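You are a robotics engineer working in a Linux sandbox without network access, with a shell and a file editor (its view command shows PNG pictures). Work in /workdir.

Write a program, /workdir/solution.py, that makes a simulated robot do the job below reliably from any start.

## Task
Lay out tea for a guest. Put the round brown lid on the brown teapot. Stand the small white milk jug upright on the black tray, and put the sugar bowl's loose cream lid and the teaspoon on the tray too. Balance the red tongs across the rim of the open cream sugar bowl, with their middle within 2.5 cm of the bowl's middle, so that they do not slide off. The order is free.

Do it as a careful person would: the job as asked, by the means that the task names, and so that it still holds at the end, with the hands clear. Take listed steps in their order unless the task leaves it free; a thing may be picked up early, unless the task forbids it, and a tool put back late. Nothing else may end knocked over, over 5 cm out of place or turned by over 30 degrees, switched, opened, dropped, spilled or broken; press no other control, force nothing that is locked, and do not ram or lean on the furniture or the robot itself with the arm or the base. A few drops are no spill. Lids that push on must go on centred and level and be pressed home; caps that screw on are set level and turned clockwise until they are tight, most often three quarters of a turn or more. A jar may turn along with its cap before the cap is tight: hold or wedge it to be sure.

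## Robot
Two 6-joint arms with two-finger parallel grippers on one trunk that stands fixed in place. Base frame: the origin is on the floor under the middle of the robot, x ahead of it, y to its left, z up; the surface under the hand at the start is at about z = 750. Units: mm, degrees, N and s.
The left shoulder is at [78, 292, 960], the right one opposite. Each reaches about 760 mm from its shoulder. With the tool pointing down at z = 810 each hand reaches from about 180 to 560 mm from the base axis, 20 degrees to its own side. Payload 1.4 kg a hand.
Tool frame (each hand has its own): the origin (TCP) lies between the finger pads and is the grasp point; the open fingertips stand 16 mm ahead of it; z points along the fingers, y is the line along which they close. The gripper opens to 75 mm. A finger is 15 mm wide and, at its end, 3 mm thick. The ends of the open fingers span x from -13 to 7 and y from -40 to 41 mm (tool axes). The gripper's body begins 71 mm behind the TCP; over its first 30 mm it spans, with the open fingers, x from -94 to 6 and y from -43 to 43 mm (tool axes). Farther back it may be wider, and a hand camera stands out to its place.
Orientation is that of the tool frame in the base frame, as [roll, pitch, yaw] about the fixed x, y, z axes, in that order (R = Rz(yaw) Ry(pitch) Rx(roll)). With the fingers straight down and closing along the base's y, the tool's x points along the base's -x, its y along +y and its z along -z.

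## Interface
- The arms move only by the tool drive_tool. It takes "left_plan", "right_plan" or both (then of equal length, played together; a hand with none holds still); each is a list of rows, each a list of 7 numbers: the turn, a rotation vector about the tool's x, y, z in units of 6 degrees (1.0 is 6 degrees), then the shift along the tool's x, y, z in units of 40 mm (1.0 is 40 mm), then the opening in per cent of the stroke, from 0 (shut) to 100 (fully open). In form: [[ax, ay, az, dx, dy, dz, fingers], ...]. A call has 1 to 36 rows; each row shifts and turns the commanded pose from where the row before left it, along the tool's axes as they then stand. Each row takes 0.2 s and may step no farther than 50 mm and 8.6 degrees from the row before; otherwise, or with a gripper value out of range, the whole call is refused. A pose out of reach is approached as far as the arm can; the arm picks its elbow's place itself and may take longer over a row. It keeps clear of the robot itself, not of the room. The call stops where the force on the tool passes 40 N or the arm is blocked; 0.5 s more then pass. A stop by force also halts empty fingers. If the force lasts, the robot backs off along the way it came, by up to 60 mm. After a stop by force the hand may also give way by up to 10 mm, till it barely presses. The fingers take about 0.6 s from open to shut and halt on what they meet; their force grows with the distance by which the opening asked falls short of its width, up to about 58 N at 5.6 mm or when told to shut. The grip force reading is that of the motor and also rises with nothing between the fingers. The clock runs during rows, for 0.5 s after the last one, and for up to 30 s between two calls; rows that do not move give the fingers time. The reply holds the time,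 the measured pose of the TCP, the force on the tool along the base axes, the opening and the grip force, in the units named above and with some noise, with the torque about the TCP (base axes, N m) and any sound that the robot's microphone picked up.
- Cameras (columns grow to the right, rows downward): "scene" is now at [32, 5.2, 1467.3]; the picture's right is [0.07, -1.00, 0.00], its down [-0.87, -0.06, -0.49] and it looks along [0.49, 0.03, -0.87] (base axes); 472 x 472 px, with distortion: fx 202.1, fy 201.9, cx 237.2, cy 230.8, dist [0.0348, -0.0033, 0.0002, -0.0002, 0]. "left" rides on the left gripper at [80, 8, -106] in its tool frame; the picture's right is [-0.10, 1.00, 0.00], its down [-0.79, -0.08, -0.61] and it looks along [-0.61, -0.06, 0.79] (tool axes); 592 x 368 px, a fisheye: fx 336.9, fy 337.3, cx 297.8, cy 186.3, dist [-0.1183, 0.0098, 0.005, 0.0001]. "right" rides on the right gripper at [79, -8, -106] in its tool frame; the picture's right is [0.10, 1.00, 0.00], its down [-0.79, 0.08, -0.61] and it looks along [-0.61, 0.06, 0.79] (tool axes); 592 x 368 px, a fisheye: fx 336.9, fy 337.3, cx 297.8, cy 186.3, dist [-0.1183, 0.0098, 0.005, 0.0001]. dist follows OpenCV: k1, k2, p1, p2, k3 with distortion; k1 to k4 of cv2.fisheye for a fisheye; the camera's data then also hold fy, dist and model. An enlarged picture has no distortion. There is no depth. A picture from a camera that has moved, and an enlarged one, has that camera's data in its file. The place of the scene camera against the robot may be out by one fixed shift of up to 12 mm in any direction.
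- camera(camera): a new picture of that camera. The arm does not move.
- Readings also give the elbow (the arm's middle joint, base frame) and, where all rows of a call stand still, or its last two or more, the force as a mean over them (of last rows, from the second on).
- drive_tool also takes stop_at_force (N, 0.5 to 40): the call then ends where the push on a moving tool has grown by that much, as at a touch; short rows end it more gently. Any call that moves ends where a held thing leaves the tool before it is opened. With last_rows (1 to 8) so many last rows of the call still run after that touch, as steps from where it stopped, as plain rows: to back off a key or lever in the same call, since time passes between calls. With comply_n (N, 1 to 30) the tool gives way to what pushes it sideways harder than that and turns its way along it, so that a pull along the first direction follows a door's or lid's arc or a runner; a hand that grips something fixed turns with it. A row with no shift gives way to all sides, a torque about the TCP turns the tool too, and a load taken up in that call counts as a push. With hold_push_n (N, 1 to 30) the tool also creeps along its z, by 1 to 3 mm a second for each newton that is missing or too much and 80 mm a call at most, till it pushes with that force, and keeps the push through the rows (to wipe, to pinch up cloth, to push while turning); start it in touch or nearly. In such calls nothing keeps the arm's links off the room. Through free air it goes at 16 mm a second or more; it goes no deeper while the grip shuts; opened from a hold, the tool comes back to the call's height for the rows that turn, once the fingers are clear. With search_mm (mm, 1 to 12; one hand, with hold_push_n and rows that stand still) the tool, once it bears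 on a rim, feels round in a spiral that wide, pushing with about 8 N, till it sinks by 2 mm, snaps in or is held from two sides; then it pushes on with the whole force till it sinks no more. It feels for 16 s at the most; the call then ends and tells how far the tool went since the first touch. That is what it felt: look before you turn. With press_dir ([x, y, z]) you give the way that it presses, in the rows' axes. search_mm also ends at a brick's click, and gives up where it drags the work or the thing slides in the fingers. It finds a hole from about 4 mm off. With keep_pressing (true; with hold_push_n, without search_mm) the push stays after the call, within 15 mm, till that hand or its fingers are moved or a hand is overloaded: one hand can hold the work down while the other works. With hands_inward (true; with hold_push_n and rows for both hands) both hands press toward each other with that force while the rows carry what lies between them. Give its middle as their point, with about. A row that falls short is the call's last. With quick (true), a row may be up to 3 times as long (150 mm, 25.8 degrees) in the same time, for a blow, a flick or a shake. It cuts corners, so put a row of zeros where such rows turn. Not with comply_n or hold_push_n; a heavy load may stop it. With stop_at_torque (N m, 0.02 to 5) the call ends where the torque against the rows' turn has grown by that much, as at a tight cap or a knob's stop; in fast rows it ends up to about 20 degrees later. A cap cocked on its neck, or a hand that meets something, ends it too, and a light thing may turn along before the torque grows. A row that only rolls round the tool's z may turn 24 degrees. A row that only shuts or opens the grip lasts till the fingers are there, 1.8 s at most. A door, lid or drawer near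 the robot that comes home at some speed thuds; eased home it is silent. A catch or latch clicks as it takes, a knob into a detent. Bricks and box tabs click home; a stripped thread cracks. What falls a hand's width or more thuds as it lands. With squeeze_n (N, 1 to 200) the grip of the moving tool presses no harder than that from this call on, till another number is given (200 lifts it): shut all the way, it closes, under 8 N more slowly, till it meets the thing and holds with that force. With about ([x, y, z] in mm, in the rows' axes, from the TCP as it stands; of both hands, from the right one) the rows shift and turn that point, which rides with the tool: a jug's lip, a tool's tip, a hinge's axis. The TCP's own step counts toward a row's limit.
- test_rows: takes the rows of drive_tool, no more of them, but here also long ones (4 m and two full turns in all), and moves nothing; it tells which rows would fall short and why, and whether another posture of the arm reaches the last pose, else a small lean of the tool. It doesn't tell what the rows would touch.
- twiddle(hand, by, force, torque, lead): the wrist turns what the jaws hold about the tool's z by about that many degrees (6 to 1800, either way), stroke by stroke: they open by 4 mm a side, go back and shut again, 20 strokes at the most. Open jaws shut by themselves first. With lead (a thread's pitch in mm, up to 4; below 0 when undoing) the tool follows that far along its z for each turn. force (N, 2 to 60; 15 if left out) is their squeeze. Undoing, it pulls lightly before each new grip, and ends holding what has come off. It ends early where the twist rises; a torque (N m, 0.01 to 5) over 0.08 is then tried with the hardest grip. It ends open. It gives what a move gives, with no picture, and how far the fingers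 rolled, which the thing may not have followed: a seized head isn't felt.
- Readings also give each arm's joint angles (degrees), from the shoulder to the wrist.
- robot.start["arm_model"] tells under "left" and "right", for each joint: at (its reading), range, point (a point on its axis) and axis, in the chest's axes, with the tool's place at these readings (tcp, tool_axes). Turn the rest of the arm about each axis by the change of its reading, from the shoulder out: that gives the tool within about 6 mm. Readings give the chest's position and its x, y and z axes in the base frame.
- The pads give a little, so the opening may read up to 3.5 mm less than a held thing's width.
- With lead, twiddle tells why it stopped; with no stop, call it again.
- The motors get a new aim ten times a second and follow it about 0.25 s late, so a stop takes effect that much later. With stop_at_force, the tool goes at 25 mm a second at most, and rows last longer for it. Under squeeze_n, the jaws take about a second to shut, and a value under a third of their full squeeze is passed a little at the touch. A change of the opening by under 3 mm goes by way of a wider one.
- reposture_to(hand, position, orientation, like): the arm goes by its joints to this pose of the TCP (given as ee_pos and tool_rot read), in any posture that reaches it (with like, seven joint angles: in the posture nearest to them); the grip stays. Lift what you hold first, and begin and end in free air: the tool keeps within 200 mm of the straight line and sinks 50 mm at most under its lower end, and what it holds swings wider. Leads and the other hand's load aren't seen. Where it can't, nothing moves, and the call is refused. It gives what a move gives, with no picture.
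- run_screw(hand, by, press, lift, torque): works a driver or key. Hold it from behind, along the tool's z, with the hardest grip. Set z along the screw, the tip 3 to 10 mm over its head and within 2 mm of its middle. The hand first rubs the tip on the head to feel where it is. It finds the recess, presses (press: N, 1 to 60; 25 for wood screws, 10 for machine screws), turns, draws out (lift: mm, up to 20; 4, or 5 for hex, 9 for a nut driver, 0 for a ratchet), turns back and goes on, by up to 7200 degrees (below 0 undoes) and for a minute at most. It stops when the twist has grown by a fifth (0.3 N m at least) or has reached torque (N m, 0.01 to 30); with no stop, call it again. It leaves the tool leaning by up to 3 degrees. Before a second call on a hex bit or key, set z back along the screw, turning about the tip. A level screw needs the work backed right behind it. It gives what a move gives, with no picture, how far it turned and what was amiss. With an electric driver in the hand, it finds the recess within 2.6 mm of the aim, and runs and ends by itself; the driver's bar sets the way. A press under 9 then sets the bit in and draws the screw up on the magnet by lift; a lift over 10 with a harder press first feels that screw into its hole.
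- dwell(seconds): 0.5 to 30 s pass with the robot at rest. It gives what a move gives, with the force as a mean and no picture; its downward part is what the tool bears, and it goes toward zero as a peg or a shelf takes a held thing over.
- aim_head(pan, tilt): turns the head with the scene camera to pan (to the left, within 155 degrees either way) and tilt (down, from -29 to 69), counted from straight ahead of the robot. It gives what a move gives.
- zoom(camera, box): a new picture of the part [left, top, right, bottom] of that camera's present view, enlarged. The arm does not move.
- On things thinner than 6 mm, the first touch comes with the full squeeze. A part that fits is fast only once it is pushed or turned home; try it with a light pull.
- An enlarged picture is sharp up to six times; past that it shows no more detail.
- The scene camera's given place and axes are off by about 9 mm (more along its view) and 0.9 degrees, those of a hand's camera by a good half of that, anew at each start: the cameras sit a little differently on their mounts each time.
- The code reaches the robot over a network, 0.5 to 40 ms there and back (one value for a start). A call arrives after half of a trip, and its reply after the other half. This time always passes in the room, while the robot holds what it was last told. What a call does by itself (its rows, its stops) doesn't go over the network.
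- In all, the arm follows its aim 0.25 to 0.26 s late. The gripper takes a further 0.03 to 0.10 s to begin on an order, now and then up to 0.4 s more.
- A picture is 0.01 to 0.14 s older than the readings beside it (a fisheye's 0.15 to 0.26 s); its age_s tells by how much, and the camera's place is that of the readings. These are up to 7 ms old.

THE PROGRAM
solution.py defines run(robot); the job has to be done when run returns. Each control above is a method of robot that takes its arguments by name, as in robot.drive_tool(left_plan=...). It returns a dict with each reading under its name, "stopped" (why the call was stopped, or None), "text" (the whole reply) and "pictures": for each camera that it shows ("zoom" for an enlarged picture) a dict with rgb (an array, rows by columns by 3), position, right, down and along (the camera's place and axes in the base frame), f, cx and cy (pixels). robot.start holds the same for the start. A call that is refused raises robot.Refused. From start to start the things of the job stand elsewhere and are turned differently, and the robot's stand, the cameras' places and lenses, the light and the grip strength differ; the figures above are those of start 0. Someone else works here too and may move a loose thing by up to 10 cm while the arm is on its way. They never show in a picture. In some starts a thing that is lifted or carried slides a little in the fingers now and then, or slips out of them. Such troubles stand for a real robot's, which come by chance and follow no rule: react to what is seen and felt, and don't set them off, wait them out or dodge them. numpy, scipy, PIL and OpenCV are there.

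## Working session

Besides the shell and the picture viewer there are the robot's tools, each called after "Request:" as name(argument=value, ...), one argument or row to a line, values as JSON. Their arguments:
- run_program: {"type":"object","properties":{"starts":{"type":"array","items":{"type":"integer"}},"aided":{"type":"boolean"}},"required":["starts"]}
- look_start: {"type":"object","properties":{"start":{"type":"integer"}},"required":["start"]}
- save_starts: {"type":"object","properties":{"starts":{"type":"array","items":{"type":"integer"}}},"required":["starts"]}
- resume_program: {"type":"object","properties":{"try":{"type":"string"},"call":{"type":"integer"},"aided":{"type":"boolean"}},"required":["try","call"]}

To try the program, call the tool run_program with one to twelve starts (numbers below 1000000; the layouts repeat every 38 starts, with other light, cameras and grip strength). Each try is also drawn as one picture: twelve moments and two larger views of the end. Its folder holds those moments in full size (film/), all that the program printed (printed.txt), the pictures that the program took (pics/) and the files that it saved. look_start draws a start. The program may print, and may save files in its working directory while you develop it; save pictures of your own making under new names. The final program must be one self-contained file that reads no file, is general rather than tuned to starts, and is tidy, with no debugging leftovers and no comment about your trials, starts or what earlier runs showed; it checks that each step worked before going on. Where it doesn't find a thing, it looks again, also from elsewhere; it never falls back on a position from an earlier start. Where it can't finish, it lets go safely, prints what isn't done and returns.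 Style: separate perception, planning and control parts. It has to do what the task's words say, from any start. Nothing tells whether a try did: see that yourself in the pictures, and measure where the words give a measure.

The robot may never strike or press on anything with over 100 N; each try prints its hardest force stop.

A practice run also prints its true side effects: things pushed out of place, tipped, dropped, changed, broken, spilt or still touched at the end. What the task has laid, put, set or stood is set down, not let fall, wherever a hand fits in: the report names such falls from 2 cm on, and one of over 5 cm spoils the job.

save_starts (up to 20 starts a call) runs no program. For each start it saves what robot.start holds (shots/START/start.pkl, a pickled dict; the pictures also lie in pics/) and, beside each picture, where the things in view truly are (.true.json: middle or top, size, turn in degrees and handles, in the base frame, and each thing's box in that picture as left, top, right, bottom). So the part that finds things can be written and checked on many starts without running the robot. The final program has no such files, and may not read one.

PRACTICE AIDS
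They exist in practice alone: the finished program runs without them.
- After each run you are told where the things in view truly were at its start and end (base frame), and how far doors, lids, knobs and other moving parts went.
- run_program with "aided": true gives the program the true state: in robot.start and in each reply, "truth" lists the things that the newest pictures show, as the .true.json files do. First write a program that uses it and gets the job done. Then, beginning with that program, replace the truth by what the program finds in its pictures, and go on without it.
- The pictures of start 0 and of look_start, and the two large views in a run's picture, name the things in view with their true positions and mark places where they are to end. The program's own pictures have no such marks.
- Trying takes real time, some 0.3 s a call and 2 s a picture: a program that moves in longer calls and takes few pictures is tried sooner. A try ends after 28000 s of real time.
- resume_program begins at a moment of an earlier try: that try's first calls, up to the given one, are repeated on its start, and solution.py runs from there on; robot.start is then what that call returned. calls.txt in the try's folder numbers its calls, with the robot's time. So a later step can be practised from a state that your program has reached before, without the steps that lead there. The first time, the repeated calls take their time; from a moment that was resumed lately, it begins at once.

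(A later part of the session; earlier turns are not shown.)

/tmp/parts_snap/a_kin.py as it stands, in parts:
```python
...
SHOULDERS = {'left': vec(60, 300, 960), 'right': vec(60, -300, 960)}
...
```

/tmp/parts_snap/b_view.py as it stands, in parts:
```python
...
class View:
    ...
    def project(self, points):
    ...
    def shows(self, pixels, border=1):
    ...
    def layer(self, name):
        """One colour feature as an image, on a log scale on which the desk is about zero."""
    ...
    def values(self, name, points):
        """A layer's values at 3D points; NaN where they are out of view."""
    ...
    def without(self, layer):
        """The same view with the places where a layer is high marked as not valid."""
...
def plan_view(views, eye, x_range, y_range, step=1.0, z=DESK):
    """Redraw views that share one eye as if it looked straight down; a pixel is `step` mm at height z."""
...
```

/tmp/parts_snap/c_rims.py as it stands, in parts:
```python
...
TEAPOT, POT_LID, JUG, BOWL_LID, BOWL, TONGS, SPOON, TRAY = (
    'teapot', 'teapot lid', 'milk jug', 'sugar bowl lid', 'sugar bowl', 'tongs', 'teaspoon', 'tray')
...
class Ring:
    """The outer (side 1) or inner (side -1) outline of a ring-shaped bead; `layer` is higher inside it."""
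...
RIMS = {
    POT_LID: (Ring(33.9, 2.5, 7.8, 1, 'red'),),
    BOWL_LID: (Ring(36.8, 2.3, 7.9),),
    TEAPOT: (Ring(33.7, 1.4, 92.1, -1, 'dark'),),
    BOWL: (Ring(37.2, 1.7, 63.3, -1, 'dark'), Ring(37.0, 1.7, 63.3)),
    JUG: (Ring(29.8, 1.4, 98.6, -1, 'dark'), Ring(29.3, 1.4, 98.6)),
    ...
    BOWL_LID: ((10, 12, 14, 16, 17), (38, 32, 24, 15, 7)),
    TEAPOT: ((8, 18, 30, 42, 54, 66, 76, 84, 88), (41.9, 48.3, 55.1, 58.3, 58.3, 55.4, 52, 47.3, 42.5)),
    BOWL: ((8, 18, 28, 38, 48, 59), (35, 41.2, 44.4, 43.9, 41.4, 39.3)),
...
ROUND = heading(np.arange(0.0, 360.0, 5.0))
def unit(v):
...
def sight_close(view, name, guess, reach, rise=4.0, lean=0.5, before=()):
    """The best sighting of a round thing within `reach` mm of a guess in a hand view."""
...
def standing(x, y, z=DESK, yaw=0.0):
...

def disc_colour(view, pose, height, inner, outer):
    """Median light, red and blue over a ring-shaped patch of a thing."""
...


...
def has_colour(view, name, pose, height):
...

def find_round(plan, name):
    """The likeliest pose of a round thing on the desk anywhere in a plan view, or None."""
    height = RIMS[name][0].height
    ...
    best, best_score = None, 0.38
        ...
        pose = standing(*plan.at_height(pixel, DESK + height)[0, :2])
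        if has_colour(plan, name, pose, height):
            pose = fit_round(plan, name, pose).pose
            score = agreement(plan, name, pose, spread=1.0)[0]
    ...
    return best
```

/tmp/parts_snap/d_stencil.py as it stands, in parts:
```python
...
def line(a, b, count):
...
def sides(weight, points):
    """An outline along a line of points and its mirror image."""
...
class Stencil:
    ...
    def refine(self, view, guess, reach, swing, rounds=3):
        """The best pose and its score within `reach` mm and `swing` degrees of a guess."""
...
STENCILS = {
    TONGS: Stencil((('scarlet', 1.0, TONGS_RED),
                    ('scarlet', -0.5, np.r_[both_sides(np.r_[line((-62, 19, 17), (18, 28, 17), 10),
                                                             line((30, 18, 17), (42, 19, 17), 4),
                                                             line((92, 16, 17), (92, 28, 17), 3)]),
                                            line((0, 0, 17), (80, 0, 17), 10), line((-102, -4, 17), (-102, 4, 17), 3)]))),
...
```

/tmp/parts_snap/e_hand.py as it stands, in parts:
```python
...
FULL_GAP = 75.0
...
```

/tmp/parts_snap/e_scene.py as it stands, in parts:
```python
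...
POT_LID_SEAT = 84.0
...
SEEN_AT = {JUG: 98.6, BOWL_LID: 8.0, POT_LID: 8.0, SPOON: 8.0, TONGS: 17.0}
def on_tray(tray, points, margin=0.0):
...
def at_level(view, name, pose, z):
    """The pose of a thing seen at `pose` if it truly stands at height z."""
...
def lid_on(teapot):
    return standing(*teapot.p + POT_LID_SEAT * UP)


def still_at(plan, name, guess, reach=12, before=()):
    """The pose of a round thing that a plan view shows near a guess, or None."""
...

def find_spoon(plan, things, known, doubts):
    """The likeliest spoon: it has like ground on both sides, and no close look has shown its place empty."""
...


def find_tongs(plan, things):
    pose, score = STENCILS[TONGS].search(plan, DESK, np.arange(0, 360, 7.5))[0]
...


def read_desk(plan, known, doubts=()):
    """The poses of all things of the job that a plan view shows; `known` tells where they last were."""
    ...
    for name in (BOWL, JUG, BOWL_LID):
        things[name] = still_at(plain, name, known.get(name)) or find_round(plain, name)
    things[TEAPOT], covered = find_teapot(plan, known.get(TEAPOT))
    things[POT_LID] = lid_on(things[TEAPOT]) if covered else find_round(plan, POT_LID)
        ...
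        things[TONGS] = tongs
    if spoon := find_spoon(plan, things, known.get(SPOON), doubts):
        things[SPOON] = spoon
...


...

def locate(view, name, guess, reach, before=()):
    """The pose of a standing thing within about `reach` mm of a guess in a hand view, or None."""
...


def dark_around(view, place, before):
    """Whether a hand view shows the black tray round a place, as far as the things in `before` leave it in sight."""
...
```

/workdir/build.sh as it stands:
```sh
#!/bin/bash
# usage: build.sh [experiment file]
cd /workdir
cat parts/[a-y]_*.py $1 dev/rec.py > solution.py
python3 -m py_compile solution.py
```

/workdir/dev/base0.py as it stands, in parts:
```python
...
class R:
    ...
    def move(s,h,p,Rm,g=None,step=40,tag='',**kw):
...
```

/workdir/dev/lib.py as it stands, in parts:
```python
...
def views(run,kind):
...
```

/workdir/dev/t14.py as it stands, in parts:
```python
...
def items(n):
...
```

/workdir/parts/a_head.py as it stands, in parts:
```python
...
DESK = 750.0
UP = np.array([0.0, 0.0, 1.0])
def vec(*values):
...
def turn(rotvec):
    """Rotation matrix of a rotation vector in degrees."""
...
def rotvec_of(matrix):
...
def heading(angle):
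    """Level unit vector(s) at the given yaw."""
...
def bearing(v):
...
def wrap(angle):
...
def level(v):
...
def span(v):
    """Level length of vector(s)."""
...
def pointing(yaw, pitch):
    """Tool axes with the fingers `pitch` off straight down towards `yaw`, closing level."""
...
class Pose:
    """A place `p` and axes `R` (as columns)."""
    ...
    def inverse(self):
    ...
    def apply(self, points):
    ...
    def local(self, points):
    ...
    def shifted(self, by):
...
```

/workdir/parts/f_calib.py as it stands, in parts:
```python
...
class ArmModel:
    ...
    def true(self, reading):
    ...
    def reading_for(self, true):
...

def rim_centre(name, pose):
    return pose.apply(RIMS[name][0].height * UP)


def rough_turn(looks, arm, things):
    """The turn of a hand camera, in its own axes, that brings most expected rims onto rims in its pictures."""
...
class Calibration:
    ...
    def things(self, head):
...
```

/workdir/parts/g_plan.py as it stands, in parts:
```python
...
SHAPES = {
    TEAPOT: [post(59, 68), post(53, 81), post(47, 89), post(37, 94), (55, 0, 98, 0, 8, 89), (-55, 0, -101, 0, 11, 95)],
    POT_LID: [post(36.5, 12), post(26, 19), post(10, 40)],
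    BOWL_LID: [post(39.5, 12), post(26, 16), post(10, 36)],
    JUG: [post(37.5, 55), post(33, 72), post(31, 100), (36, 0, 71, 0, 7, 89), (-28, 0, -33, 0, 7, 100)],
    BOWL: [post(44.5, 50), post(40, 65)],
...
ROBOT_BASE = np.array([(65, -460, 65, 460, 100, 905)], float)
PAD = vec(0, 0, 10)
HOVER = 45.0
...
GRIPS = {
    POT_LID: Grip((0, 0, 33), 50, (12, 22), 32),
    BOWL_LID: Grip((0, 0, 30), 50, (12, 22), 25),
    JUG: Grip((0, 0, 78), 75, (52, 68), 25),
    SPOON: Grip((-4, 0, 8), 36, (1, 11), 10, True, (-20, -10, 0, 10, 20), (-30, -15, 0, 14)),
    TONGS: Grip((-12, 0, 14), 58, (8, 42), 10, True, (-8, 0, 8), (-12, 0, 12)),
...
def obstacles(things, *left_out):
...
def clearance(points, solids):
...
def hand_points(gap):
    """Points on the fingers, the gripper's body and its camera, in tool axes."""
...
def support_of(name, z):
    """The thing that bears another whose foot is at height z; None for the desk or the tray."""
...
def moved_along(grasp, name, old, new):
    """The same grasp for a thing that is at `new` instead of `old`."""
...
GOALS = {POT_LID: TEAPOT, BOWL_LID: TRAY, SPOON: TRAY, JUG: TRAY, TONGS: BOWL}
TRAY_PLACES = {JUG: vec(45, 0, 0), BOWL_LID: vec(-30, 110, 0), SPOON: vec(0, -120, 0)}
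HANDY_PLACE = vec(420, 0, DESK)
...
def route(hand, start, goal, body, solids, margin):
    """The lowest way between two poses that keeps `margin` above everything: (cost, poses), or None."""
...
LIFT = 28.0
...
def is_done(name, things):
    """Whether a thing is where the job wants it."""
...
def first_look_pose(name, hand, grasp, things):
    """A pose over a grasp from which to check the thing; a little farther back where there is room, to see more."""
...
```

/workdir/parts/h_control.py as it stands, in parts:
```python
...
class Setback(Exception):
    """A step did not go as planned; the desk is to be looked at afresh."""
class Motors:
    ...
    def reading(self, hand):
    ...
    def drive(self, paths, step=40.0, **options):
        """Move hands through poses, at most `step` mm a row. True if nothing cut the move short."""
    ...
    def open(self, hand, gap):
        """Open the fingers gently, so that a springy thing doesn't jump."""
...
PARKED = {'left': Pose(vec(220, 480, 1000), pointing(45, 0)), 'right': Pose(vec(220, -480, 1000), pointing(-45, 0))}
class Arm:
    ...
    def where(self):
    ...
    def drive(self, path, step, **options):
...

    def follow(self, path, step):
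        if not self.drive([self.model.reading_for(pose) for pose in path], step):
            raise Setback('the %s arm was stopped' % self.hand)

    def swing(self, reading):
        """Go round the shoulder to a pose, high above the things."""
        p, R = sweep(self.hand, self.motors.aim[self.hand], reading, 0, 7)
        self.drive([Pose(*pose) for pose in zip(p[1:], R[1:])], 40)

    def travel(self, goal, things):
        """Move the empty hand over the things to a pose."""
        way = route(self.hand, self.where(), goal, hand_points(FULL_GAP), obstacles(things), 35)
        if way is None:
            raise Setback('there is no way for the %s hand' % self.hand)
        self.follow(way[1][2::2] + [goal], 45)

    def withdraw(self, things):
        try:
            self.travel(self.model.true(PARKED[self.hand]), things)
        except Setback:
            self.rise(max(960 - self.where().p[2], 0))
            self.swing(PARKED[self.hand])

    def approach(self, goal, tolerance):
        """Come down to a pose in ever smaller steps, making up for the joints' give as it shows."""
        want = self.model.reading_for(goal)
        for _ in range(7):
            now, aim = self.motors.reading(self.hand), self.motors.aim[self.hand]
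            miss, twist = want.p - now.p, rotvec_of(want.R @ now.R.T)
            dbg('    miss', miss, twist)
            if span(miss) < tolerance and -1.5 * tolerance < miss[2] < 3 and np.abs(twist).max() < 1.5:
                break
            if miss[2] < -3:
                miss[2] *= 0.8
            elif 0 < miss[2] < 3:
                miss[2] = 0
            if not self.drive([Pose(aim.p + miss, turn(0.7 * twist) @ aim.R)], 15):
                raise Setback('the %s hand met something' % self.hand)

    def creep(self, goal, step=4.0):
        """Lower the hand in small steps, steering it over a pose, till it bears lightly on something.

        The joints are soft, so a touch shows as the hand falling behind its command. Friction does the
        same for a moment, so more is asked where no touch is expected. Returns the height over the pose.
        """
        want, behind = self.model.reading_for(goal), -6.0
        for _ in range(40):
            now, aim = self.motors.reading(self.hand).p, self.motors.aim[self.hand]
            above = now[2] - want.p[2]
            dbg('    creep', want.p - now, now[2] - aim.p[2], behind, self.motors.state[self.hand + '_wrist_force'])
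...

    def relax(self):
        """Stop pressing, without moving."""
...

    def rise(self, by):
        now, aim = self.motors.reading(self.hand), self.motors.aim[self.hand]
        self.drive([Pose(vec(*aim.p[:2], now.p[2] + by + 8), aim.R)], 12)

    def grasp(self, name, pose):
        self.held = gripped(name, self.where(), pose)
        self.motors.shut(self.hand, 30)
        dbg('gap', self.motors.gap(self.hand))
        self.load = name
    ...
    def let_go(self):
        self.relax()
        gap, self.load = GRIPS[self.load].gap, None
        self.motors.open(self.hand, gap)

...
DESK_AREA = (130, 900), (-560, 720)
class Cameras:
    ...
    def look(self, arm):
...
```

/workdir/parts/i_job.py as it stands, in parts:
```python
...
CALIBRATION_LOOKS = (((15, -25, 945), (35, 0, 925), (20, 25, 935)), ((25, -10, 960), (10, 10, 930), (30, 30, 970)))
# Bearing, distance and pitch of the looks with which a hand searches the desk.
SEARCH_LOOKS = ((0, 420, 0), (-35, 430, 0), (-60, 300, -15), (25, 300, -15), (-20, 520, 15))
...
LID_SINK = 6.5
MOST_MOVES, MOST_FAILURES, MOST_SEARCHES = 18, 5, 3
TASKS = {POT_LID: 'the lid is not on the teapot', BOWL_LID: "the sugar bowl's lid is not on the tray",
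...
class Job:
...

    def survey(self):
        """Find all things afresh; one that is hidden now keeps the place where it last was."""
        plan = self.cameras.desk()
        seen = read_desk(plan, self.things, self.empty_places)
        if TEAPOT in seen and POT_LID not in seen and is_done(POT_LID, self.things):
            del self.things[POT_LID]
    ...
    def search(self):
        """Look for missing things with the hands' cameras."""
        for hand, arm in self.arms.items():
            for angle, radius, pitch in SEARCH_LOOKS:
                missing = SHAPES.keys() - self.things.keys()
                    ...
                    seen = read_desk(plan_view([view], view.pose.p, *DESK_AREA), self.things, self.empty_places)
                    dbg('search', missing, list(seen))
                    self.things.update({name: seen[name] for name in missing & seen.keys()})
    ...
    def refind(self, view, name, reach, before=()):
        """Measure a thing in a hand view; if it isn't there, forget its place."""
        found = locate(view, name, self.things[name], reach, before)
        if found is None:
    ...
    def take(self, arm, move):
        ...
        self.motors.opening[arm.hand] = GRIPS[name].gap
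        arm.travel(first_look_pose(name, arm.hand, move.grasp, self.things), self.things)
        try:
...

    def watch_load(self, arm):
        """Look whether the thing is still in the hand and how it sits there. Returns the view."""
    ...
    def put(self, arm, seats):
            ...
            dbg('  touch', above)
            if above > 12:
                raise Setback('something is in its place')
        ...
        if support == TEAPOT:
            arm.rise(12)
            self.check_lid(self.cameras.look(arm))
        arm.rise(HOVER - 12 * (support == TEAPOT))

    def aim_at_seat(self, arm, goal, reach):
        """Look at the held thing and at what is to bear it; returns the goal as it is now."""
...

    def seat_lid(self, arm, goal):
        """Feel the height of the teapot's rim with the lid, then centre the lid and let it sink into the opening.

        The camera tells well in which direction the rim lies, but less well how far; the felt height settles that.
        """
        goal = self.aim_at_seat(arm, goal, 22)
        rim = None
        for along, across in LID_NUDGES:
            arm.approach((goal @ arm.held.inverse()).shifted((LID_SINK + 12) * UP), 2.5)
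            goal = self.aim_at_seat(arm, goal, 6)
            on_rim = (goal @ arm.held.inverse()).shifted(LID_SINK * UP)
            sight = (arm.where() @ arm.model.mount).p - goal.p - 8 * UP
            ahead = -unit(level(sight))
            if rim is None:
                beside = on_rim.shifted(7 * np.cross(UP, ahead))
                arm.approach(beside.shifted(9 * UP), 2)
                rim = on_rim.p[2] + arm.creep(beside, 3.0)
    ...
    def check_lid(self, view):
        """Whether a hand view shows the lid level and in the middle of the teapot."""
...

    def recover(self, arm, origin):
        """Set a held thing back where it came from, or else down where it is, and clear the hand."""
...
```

```bash
cd /workdir && python3 - <<'E'
def sub(p,a,b,n=1):
    s=open(p).read(); assert s.count(a)>=1,(p,a); open(p,'w').write(s.replace(a,b) if n==0 else s.replace(a,b,n))
def cut(p,a,b,new):
    s=open(p).read(); i=s.index(a); j=s.index(b,i) if b else len(s); open(p,'w').write(s[:i]+new+s[j:])
p='parts/c_rims.py'
sub(p,"Ring(33.7, 1.4, 92.1, -1, 'dark')","Ring(33.7, 1.4, 89.3, -1, 'dark')")
sub(p,"TEAPOT: ((8, 18, 30, 42, 54, 66, 76, 84, 88),","TEAPOT: ((5, 15, 27, 39, 51, 63, 73, 81, 85),")
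sub(p,'''def find_round(plan, name):
    """The likeliest pose of a round thing on the desk anywhere in a plan view, or None."""''','''def find_round(plan, name, others=()):
    """The likeliest pose of a round thing anywhere on the desk in a plan view, but not at one of `others`; or None."""''')
sub(p,"        if has_colour(plan, name, pose, height):\n            pose = fit","        if has_colour(plan, name, pose, height) and all(span(pose.p - other.p) > 45 for other in others):\n            pose = fit")

p='parts/e_scene.py'
cut(p,"def find_spoon(","def find_tongs(",'''def desk_outline(plan):
    """The convex outline, in pixels, of the largest desk-coloured patch of a plan view."""
    plain = plan.valid & (plan.layer('light') > -0.45) & (np.abs(plan.layer('red')) < 0.12) & (np.abs(plan.layer('blue')) < 0.2)
    patches = cv2.findContours(cv2.erode(plain.astype(np.uint8), np.ones((7, 7))), cv2.RETR_EXTERNAL, cv2.CHAIN_APPROX_SIMPLE)[0]
    return cv2.convexHull(max(patches, key=cv2.contourArea, default=np.zeros((1, 1, 2), np.int32)))


def find_spoon(plan, things, known, doubts, least):
    """The likeliest spoon that scores at least `least`, or None.

    It lies on the desk or the tray, clear of the other things, with like ground on both sides. The place
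    where it last was speaks for it; the places in `doubts`, which a close look has shown empty, against it.
    """
    others, desk, best = obstacles(things, TRAY), desk_outline(plan), None
    found = STENCILS[SPOON].search(plan, DESK, np.arange(0, 360, 5.0), count=10)
    if known:
        found.append(STENCILS[SPOON].refine(plan, at_level(plan, SPOON, known, DESK), 20, 12))
    for pose, score in found:
        ground = [np.nan_to_num(plan.values('light', pose.apply(line((-60, y, 0), (10, y, 0), 15)))) for y in (-10, 10)]
        score -= 0.3 * min(abs(np.median(ground[0] - ground[1])), 1)
        score += 0.15 * bool(known and span(pose.p - known.p) < 25)
        score -= 0.2 * sum(span(pose.p - place) < 25 for place in doubts)
        lies = (cv2.pointPolygonTest(desk, plan.project(pose.p).tolist(), True) > 8
                or (TRAY in things and on_tray(things[TRAY], pose.p)))
        if score > least and lies and clearance(pose.apply(line((-60, 0, 0), (60, 0, 0), 13)), others) > -2:
            best, least = pose, score
    dbg('  spoon', least)
    return best


''')
sub(p,'def read_desk(plan, known, doubts=()):','def read_desk(plan, known, doubts, least):')
sub(p,'''        things[name] = still_at(plain, name, known.get(name)) or find_round(plain, name)
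''','''        others = [pose for other, pose in things.items() if pose and other != TRAY]
        things[name] = still_at(plain, name, known.get(name)) or find_round(plain, name, others)
''')
sub(p,"known.get(SPOON), doubts):","known.get(SPOON), doubts, least):")
cut(p,"def locate(","def dark_around(",'''def sight_perched(view, teapot):
    """The lid as it lies on the teapot: seated, or else tipped into the opening on one side."""
    seat = lid_on(teapot)
    guesses = [seat] + [Pose(seat.p + 4 * UP, turn(16 * axis)) for axis in ROUND[::9]]
    return max((sight_close(view, POT_LID, guess, 12, 4.0, 4.0) for guess in guesses), key=lambda seen: seen.support)


def locate(view, name, things, reach, before=()):
    """The pose of a thing within about `reach` mm of its known place in a hand view, or None."""
    guess = things[name]
    if support_of(name, guess.p[2]) == TEAPOT:
        seen = sight_perched(view, things[TEAPOT])
        return seen.pose if seen.support > 0.45 else None
    if name in RIMS:
        seen = sight_close(view.without('scarlet'), name, guess, reach, 4.0, 0.5, before)
        pose = guess.shifted(rim_centre(name, seen.pose) - rim_centre(name, guess))
        dbg('  locate', name, seen.support, pose.p - guess.p, seen.pose.R[:2, 2])
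        return pose if seen.support > 0.45 else None
    x, y, z = guess.p
    plan = plan_view([view], view.pose.p, (x - 130, x + 130), (y - 130, y + 130), z=z + SEEN_AT[name])
    plan.valid = cv2.erode(plan.valid.astype(np.uint8), np.ones((5, 5))) > 0
    pose, score = STENCILS[name].refine(plan, guess, reach, reach / 7)
    dbg('  locate', name, score, pose.p - guess.p, wrap(bearing(pose.R[:, 0]) - bearing(guess.R[:, 0])))
    return pose if score > (0.4 if name == SPOON else 0.3) else None


def lid_is_seated(view, teapot):
    """Whether a hand view shows the lid level and in the middle of the teapot."""
    lid = sight_perched(view, teapot)
    pot = sight_close(view, TEAPOT, teapot, 10, 3.0, 0.5, [(POT_LID, lid.pose)])
    off = rim_centre(POT_LID, lid.pose) - rim_centre(POT_LID, lid_on(pot.pose))
    tilt = np.degrees(np.arccos(lid.pose.R[2, 2]))
    dbg('  check lid', lid.support, tilt, pot.support, off)
    return bool(lid.support > 0.45 and tilt < 5 and span(off) < 7 and off[2] < 4)


''')
sub(p,"return standing(*teapot.p + POT_LID_SEAT * UP)","return standing(*teapot.apply(POT_LID_SEAT * UP))")

p='parts/f_calib.py'
cut(p,"def rim_centre(","def rough_turn(","")
sub('parts/c_rims.py',"def disc_colour(","def rim_centre(name, pose):\n    return pose.apply(RIMS[name][0].height * UP)\n\n\ndef disc_colour(")

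p='parts/g_plan.py'
sub(p,"{JUG: vec(45, 0, 0), BOWL_LID: vec(-30, 110, 0), SPOON: vec(0, -120, 0)}","{JUG: vec(25, -90, 0), BOWL_LID: vec(-30, 110, 0), SPOON: vec(0, 15, 0)}")
sub(p,"(-30, -15, 0, 14))","(-30, -15, 0, 8))")
sub(p,"PAD = vec(0, 0, 10)","# All the room in which a loose thing might stand.\nANYWHERE = np.array([(400, 0, 400, 0, 900, DESK + 85)])\nPAD = vec(0, 0, 10)")

p='parts/h_control.py'
cut(p,"    def follow(","    def swing(",'''    def follow(self, path, step):
        """Move through poses, allowing for as much sag as the arm has now."""
        sag = max(self.motors.aim[self.hand].p[2] - self.motors.reading(self.hand).p[2], 0) * bool(self.load)
        if not self.drive([self.model.reading_for(pose).shifted(sag * UP) for pose in path], step):
            raise Setback('the %s arm was stopped' % self.hand)

''')
cut(p,"    def travel(","    def relax(",'''    def travel(self, goal, things):
        """Move the empty hand to a place over a pose; where its reach allows, higher than anything may stand."""
        for solids in (np.r_[obstacles(things), ANYWHERE], obstacles(things)):
            if way := route(self.hand, self.where(), goal, hand_points(FULL_GAP), solids, 35):
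                return self.follow(way[1][:-1:2], 45)
        raise Setback('there is no way for the %s hand' % self.hand)

    def withdraw(self, things):
        try:
            self.travel(self.model.true(PARKED[self.hand]), things)
        except Setback:
            self.rise(max(960 - self.where().p[2], 0))
            self.swing(PARKED[self.hand])

    def nudge(self, want, down, gain=0.7):
        """One small step down that also steers towards a reading. Returns how far the hand sank."""
        now, aim = self.motors.reading(self.hand), self.motors.aim[self.hand]
        dbg('    nudge', want.p - now.p, now.p - aim.p, down, self.motors.state[self.hand + '_wrist_force'])
        twist = turn(0.7 * gain * rotvec_of(want.R @ now.R.T))
        step = Pose(aim.p + gain * level(want.p - now.p) - down * UP, twist @ aim.R)
        if span(aim.p - now.p) > 25 or not self.drive([step], 15):
            raise Setback('the %s hand met something' % self.hand)
        return now.p[2] - self.motors.reading(self.hand).p[2]

    def approach(self, goal, tolerance, step):
        """Get over a pose and to its height in small steps, making up for the joints' give as it shows.

        The joints are soft, so a touch shows as the hand falling behind its command.
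        """
        want, behind = self.model.reading_for(goal), -6.0
        for _ in range(30):
            miss = self.motors.reading(self.hand).p - want.p
            if behind > 11 or (span(miss) < tolerance and -3 < miss[2] < 1.5 * tolerance):
                break
            down = np.clip(0.8 * miss[2], -step, step * (span(miss) < 2 * tolerance + 1))
            sunk = self.nudge(want, down)
            behind = 0.0 if sunk > down / 2 > 1 else behind + down - sunk
        if np.linalg.norm(self.motors.reading(self.hand).p - want.p) > 2 * tolerance + 5:
            raise Setback('the %s hand could not get there' % self.hand)

    def creep(self, goal, step=4.0):
        """Lower the hand, steering it over a pose, till it bears lightly on something. Returns its height over the pose.

        Friction too holds the hand back for a moment, so it has to fall further behind where no touch is expected.
        """
        want, behind = self.model.reading_for(goal), -6.0
        for _ in range(40):
            above = self.motors.reading(self.hand).p[2] - want.p[2]
            if behind > (4 if above < 5 else 9) or above < -14:
                break
            sunk = self.nudge(want, step, 0.7 * (behind < 4))
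            behind = 0.0 if sunk > step / 2 else behind + step - sunk
        return self.where().p[2] - goal.p[2]

''')
cut(p,"    def rise(","    def grasp(",'''    def rise(self, by):
        """Go straight up: steered at first, while the joints' friction turns round and things are still near."""
        goal = self.where().shifted(by * UP)
        with suppress(Setback):
            self.approach(self.where().shifted(min(by, 24) * UP), 4, 7)
        self.drive([self.motors.aim[self.hand].shifted(max(goal.p[2] - self.where().p[2], 0) * UP)], 15)

''')
sub(p,'''        gap, self.load = GRIPS[self.load].gap, None
''','''        gap, self.load = GRIPS[self.load].gap, None
''')

p='parts/i_job.py'
cut(p,"# Bearing, distance and pitch","MOST_MOVES",'''# Bearing, distance, swing and pitch of the looks with which a hand searches the desk.
SEARCH_LOOKS = ((25, 420, -55, 20), (0, 330, 0, 5), (-45, 330, 0, 5), (-45, 450, 55, 25), (-10, 480, 0, 25))
# Shifts along and across the line of sight with which the teapot's lid is tried, and how far it sinks from the rim.
LID_NUDGES = ((-1, 0), (-1, 0), (1.5, 0), (-3.5, 0), (-1, 2), (-1, -2))
LID_SINK = 6.5
''')
sub(p,"seen = read_desk(plan, self.things, self.empty_places)\n        if TEAPOT","seen = self.read(plan)\n        if TEAPOT")
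cut(p,"            for angle, radius, pitch in SEARCH_LOOKS:","                    dbg('search'",'''            side = 1 if hand == 'left' else -1
            for angle, radius, swing, pitch in SEARCH_LOOKS:
                missing = SHAPES.keys() - self.things.keys()
                if missing:
                    arm.swing(Pose(level(SHOULDERS[hand]) + radius * heading(side * angle) + 950 * UP,
                                   pointing(side * (angle + swing), pitch)))
                    view = self.cameras.look(arm)
                    seen = self.read(plan_view([view], view.pose.p, *DESK_AREA))
''')
sub(p,"    def survey(self):",'''    def read(self, plan):
        """The things in a plan view; a spoon that has long been missing is believed more readily."""
        return read_desk(plan, self.things, self.empty_places, 0.72 - 0.07 * self.searches * (SPOON not in self.things))

    def survey(self):''')
sub(p,"found = locate(view, name, self.things[name], reach, before)","found = locate(view, name, self.things, reach, before)")
cut(p,"        arm.travel(first_look_pose(","    def watch_load(",'''        lookout = first_look_pose(name, arm.hand, move.grasp, self.things)
        arm.travel(lookout, self.things)
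        arm.approach(lookout, 5, 15)
        try:
            pose = self.refind(self.cameras.look(arm), name, 20)
        except Setback:
            self.empty_places.append(planned.p)
            self.things.pop(name)
            raise
        arm.approach(moved_along(move.grasp, name, planned, pose).shifted((36 if name == JUG else 20) * UP), 3, 10)
        view = self.cameras.look(arm)
        if name == POT_LID and is_done(name, self.things) and lid_is_seated(view, self.things[TEAPOT]):
            self.lid_sits = True
            return False
        pose = self.refind(view, name, 8)
        grasp = moved_along(move.grasp, name, planned, pose)
        if name == SPOON:
            pose = pose.shifted(arm.creep(grasp) * UP)
            arm.relax()
        else:
            arm.approach(grasp, 1.5, 5)
        dbg('pad at', arm.where().local(pose.apply(GRIPS[name].point)), pose.p[2])
        arm.grasp(name, pose)
        arm.rise(LIFT)
        self.watch_load(arm)
        return True

''')
sub(p,"if above > 12:","if above > 15:")
sub(p,'''            arm.rise(12)
            self.check_lid(self.cameras.look(arm))
        arm.rise(HOVER - 12 * (support == TEAPOT))''','''            arm.rise(18)
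            self.lid_sits = lid_is_seated(self.cameras.look(arm), self.things[TEAPOT])
        arm.rise(HOVER - 18 * (support == TEAPOT))''')
cut(p,"    def seat_lid(","    def recover(",'''    def seat_lid(self, arm, goal):
        """Centre the lid over the teapot by sight and lower it till it has sunk into the opening."""
        goal = self.aim_at_seat(arm, goal, 22)
        for along, across in LID_NUDGES:
            arm.approach((goal @ arm.held.inverse()).shifted((LID_SINK + 12) * UP), 2.5, 8)
            goal = self.aim_at_seat(arm, goal, 6)
            sideways = unit(level(arm.where().R[:, 1]))
            on_rim = (goal @ arm.held.inverse()).shifted(along * np.cross(sideways, UP) + across * sideways + LID_SINK * UP)
            arm.approach(on_rim.shifted(6 * UP), 1, 4)
            above = arm.creep(on_rim, 3.0)
            dbg('  lid above', above)
            if above < -LID_SINK / 2:
                return goal
        raise Setback('it does not sink into the opening')

''')
E
cat > dev/t28.py <<'E'
from lib import *
import lib
def dbg(*a): print(*[round(float(x),2) if isinstance(x,(float,np.floating)) else x for x in a])
lib.dbg=dbg
for run,idx in [('015_start1',[82]),('015_start2',[138]),('015_start4',[90]),('016_start8',[103]),('016_start5',[179,193,199])]:
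    for o in views(run,'hand'):
        if o['i'] in idx:
            P=o['things'][TEAPOT]; t=time.time(); print(run,o['i'],lid_is_seated(o['view'],standing(*P.apply(92*UP)-89.2*UP)),round(time.time()-t,1))
for run in ['016_start2','016_start6','016_start7','016_start8']:
    O=list(views(run,'plan'))
    for o in (O[1],O[-1]):
        T=read_desk(o['view'],o['things'],[],.72); print(run,{n[:9]:p.p.round().tolist() for n,p in T.items() if n in (SPOON,JUG,TEAPOT)},len(T))
E
cd dev; python3 t28.py; python3 t11.py 2>&1 | tail -12 | cut -c1-200
```

```text
  check lid 0.68 2.17 0.7 [ 0.2  -1.16 -0.61]
015_start1 82 True 0.4
  check lid 0.66 0.7 0.77 [ 2.49 -0.33  1.11]
015_start2 138 True 0.5
  check lid 0.82 0.67 0.81 [-3.13 -1.4   2.4 ]
015_start4 90 True 0.5
  check lid 0.81 0.84 0.93 [-0.17  0.82 -1.49]
016_start8 103 True 0.5
  check lid 0.69 6.14 0.77 [-0.21 -3.83  2.23]
016_start5 179 False 0.5
  check lid 0.71 16.4 0.74 [ 5.36 -2.37 -1.17]
016_start5 193 False 0.4
  check lid 0.78 14.94 0.77 [ 3.22 -5.14  0.14]
016_start5 199 False 0.4
  tongs 0.87
  spoon 1.02
016_start2 {'milk jug': [547.0, -57.0, 750.0], 'teapot': [544.0, 361.0, 750.0], 'teaspoon': [382.0, -28.0, 750.0]} 8
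  tongs 0.89
  spoon 0.72
016_start2 {'milk jug': [384.0, -286.0, 755.0], 'teapot': [545.0, 362.0, 748.0]} 7
  tongs 0.89
  spoon 0.92
016_start6 {'milk jug': [545.0, -55.0, 750.0], 'teapot': [609.0, 383.0, 750.0], 'teaspoon': [457.0, 82.0, 750.0]} 8
  tongs 0.86
  spoon 0.72
016_start6 {'milk jug': [351.0, -298.0, 755.0], 'teapot': [612.0, 386.0, 747.0]} 7
  tongs 0.87
  spoon 1.04
016_start7 {'milk jug': [576.0, -134.0, 750.0], 'teapot': [582.0, 326.0, 750.0], 'teaspoon': [305.0, -36.0, 750.0]} 8
  tongs 0.9
  spoon 0.72
016_start7 {'milk jug': [363.0, -273.0, 755.0], 'teapot': [584.0, 327.0, 749.0]} 7
  tongs 0.81
  spoon 1.04
016_start8 {'milk jug': [545.0, -35.0, 750.0], 'teapot': [590.0, 389.0, 750.0], 'teaspoon': [318.0, 99.0, 750.0]} 8
  tongs 0.8
  spoon 0.89
016_start8 {'teapot': [593.0, 391.0, 747.0], 'teaspoon': [423.0, -364.0, 755.0]} 7
26 P:l50/0 3.8 | B:l35/0 2.7 | S:r10/-35 2.4 | J:r50/-40 5.4 | T:l5/73 2.8 1s
27 P:l35/0 2.6 | B:l30/-10 3.0 | S:r15/50 4.5 | T:l5/88 2.5 | J:l45/30 9.3 4s
28 P:l30/0 2.2 | B:l45/0 7.4 | S:r15/37 3.5 | J:r45/30 6.2 | T:l15/71 2.3 1s
29 P:l30/0 2.1 | B:l25/20 2.5 | S:r10/-76 3.2 | J:r35/-20 3.3 | T:l5/57 3.3 1s
30 P:l25/0 2.1 | B:l35/0 2.5 | S:r5/57 3.4 | J:r25/-10 2.7 | T:l5/73 3.4 1s
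31 P:l35/0 1.6 | B:r40/30 8.6 | J:r25/-20 2.6 | T:l5/66 2.9 | S:r25/38 9.1 2s
32 P:l30/0 1.9 | B:l25/-10 2.3 | S:r15/15 2.6 | J:r25/-40 3.8 | T:l5/65 3.3 1s
33 S:r10/-16 2.2 | J:r40/-20 3.3 | T:l10/-89 2.4 | B:l50/-10 12.6 | P:l55/0 13.3 2s
34 P:l35/0 1.9 | B:l45/0 7.9 | S:r10/7 3.0 | J:r30/0 3.7 | T:l5/-82 2.5 1s
35 P:l30/0 1.9 | B:l30/0 3.9 | S:r10/1 2.3 | J:r30/20 2.8 | T:l5/58 3.6 1s
36 P:l30/-40 3.1 | B:l40/0 4.4 | S:r10/51 3.4 | J:r50/10 4.3 | T:l10/65 2.0 1s
37 P:l30/0 1.8 | B:l20/20 2.4 | S:r15/-33 3.1 | J:r25/-20 3.0 | T:l10/81 2.4 1s
```

```bash
cd /workdir && ./build.sh && cat > dev/sum.py <<'E'
"""one line per run: final truth checks"""
import sys,glob,pickle,numpy as np,re
for d in sorted(glob.glob('/workdir/runs/%s_*'%sys.argv[1])):
    t=open(d+'/dbg.txt').read()
    f=lambda pat:' '.join(re.findall(pat,t))
    print(d[14:],'| lid',f(r'lid above (\S+)'),'| touch',f(r'touch (\S+)'),'| check',f(r'check lid (\S+ \S+)'),'| minloc',min(re.findall(r'locate [a-z ]+ ([\d.]+)',t) or ['']),'| spoon',f(r'  spoon (\S+)'),'|',f(r'(?m)^(\d+) \S+ (?:SETBACK|      stop)'))
E
```

```text
(no output)
```

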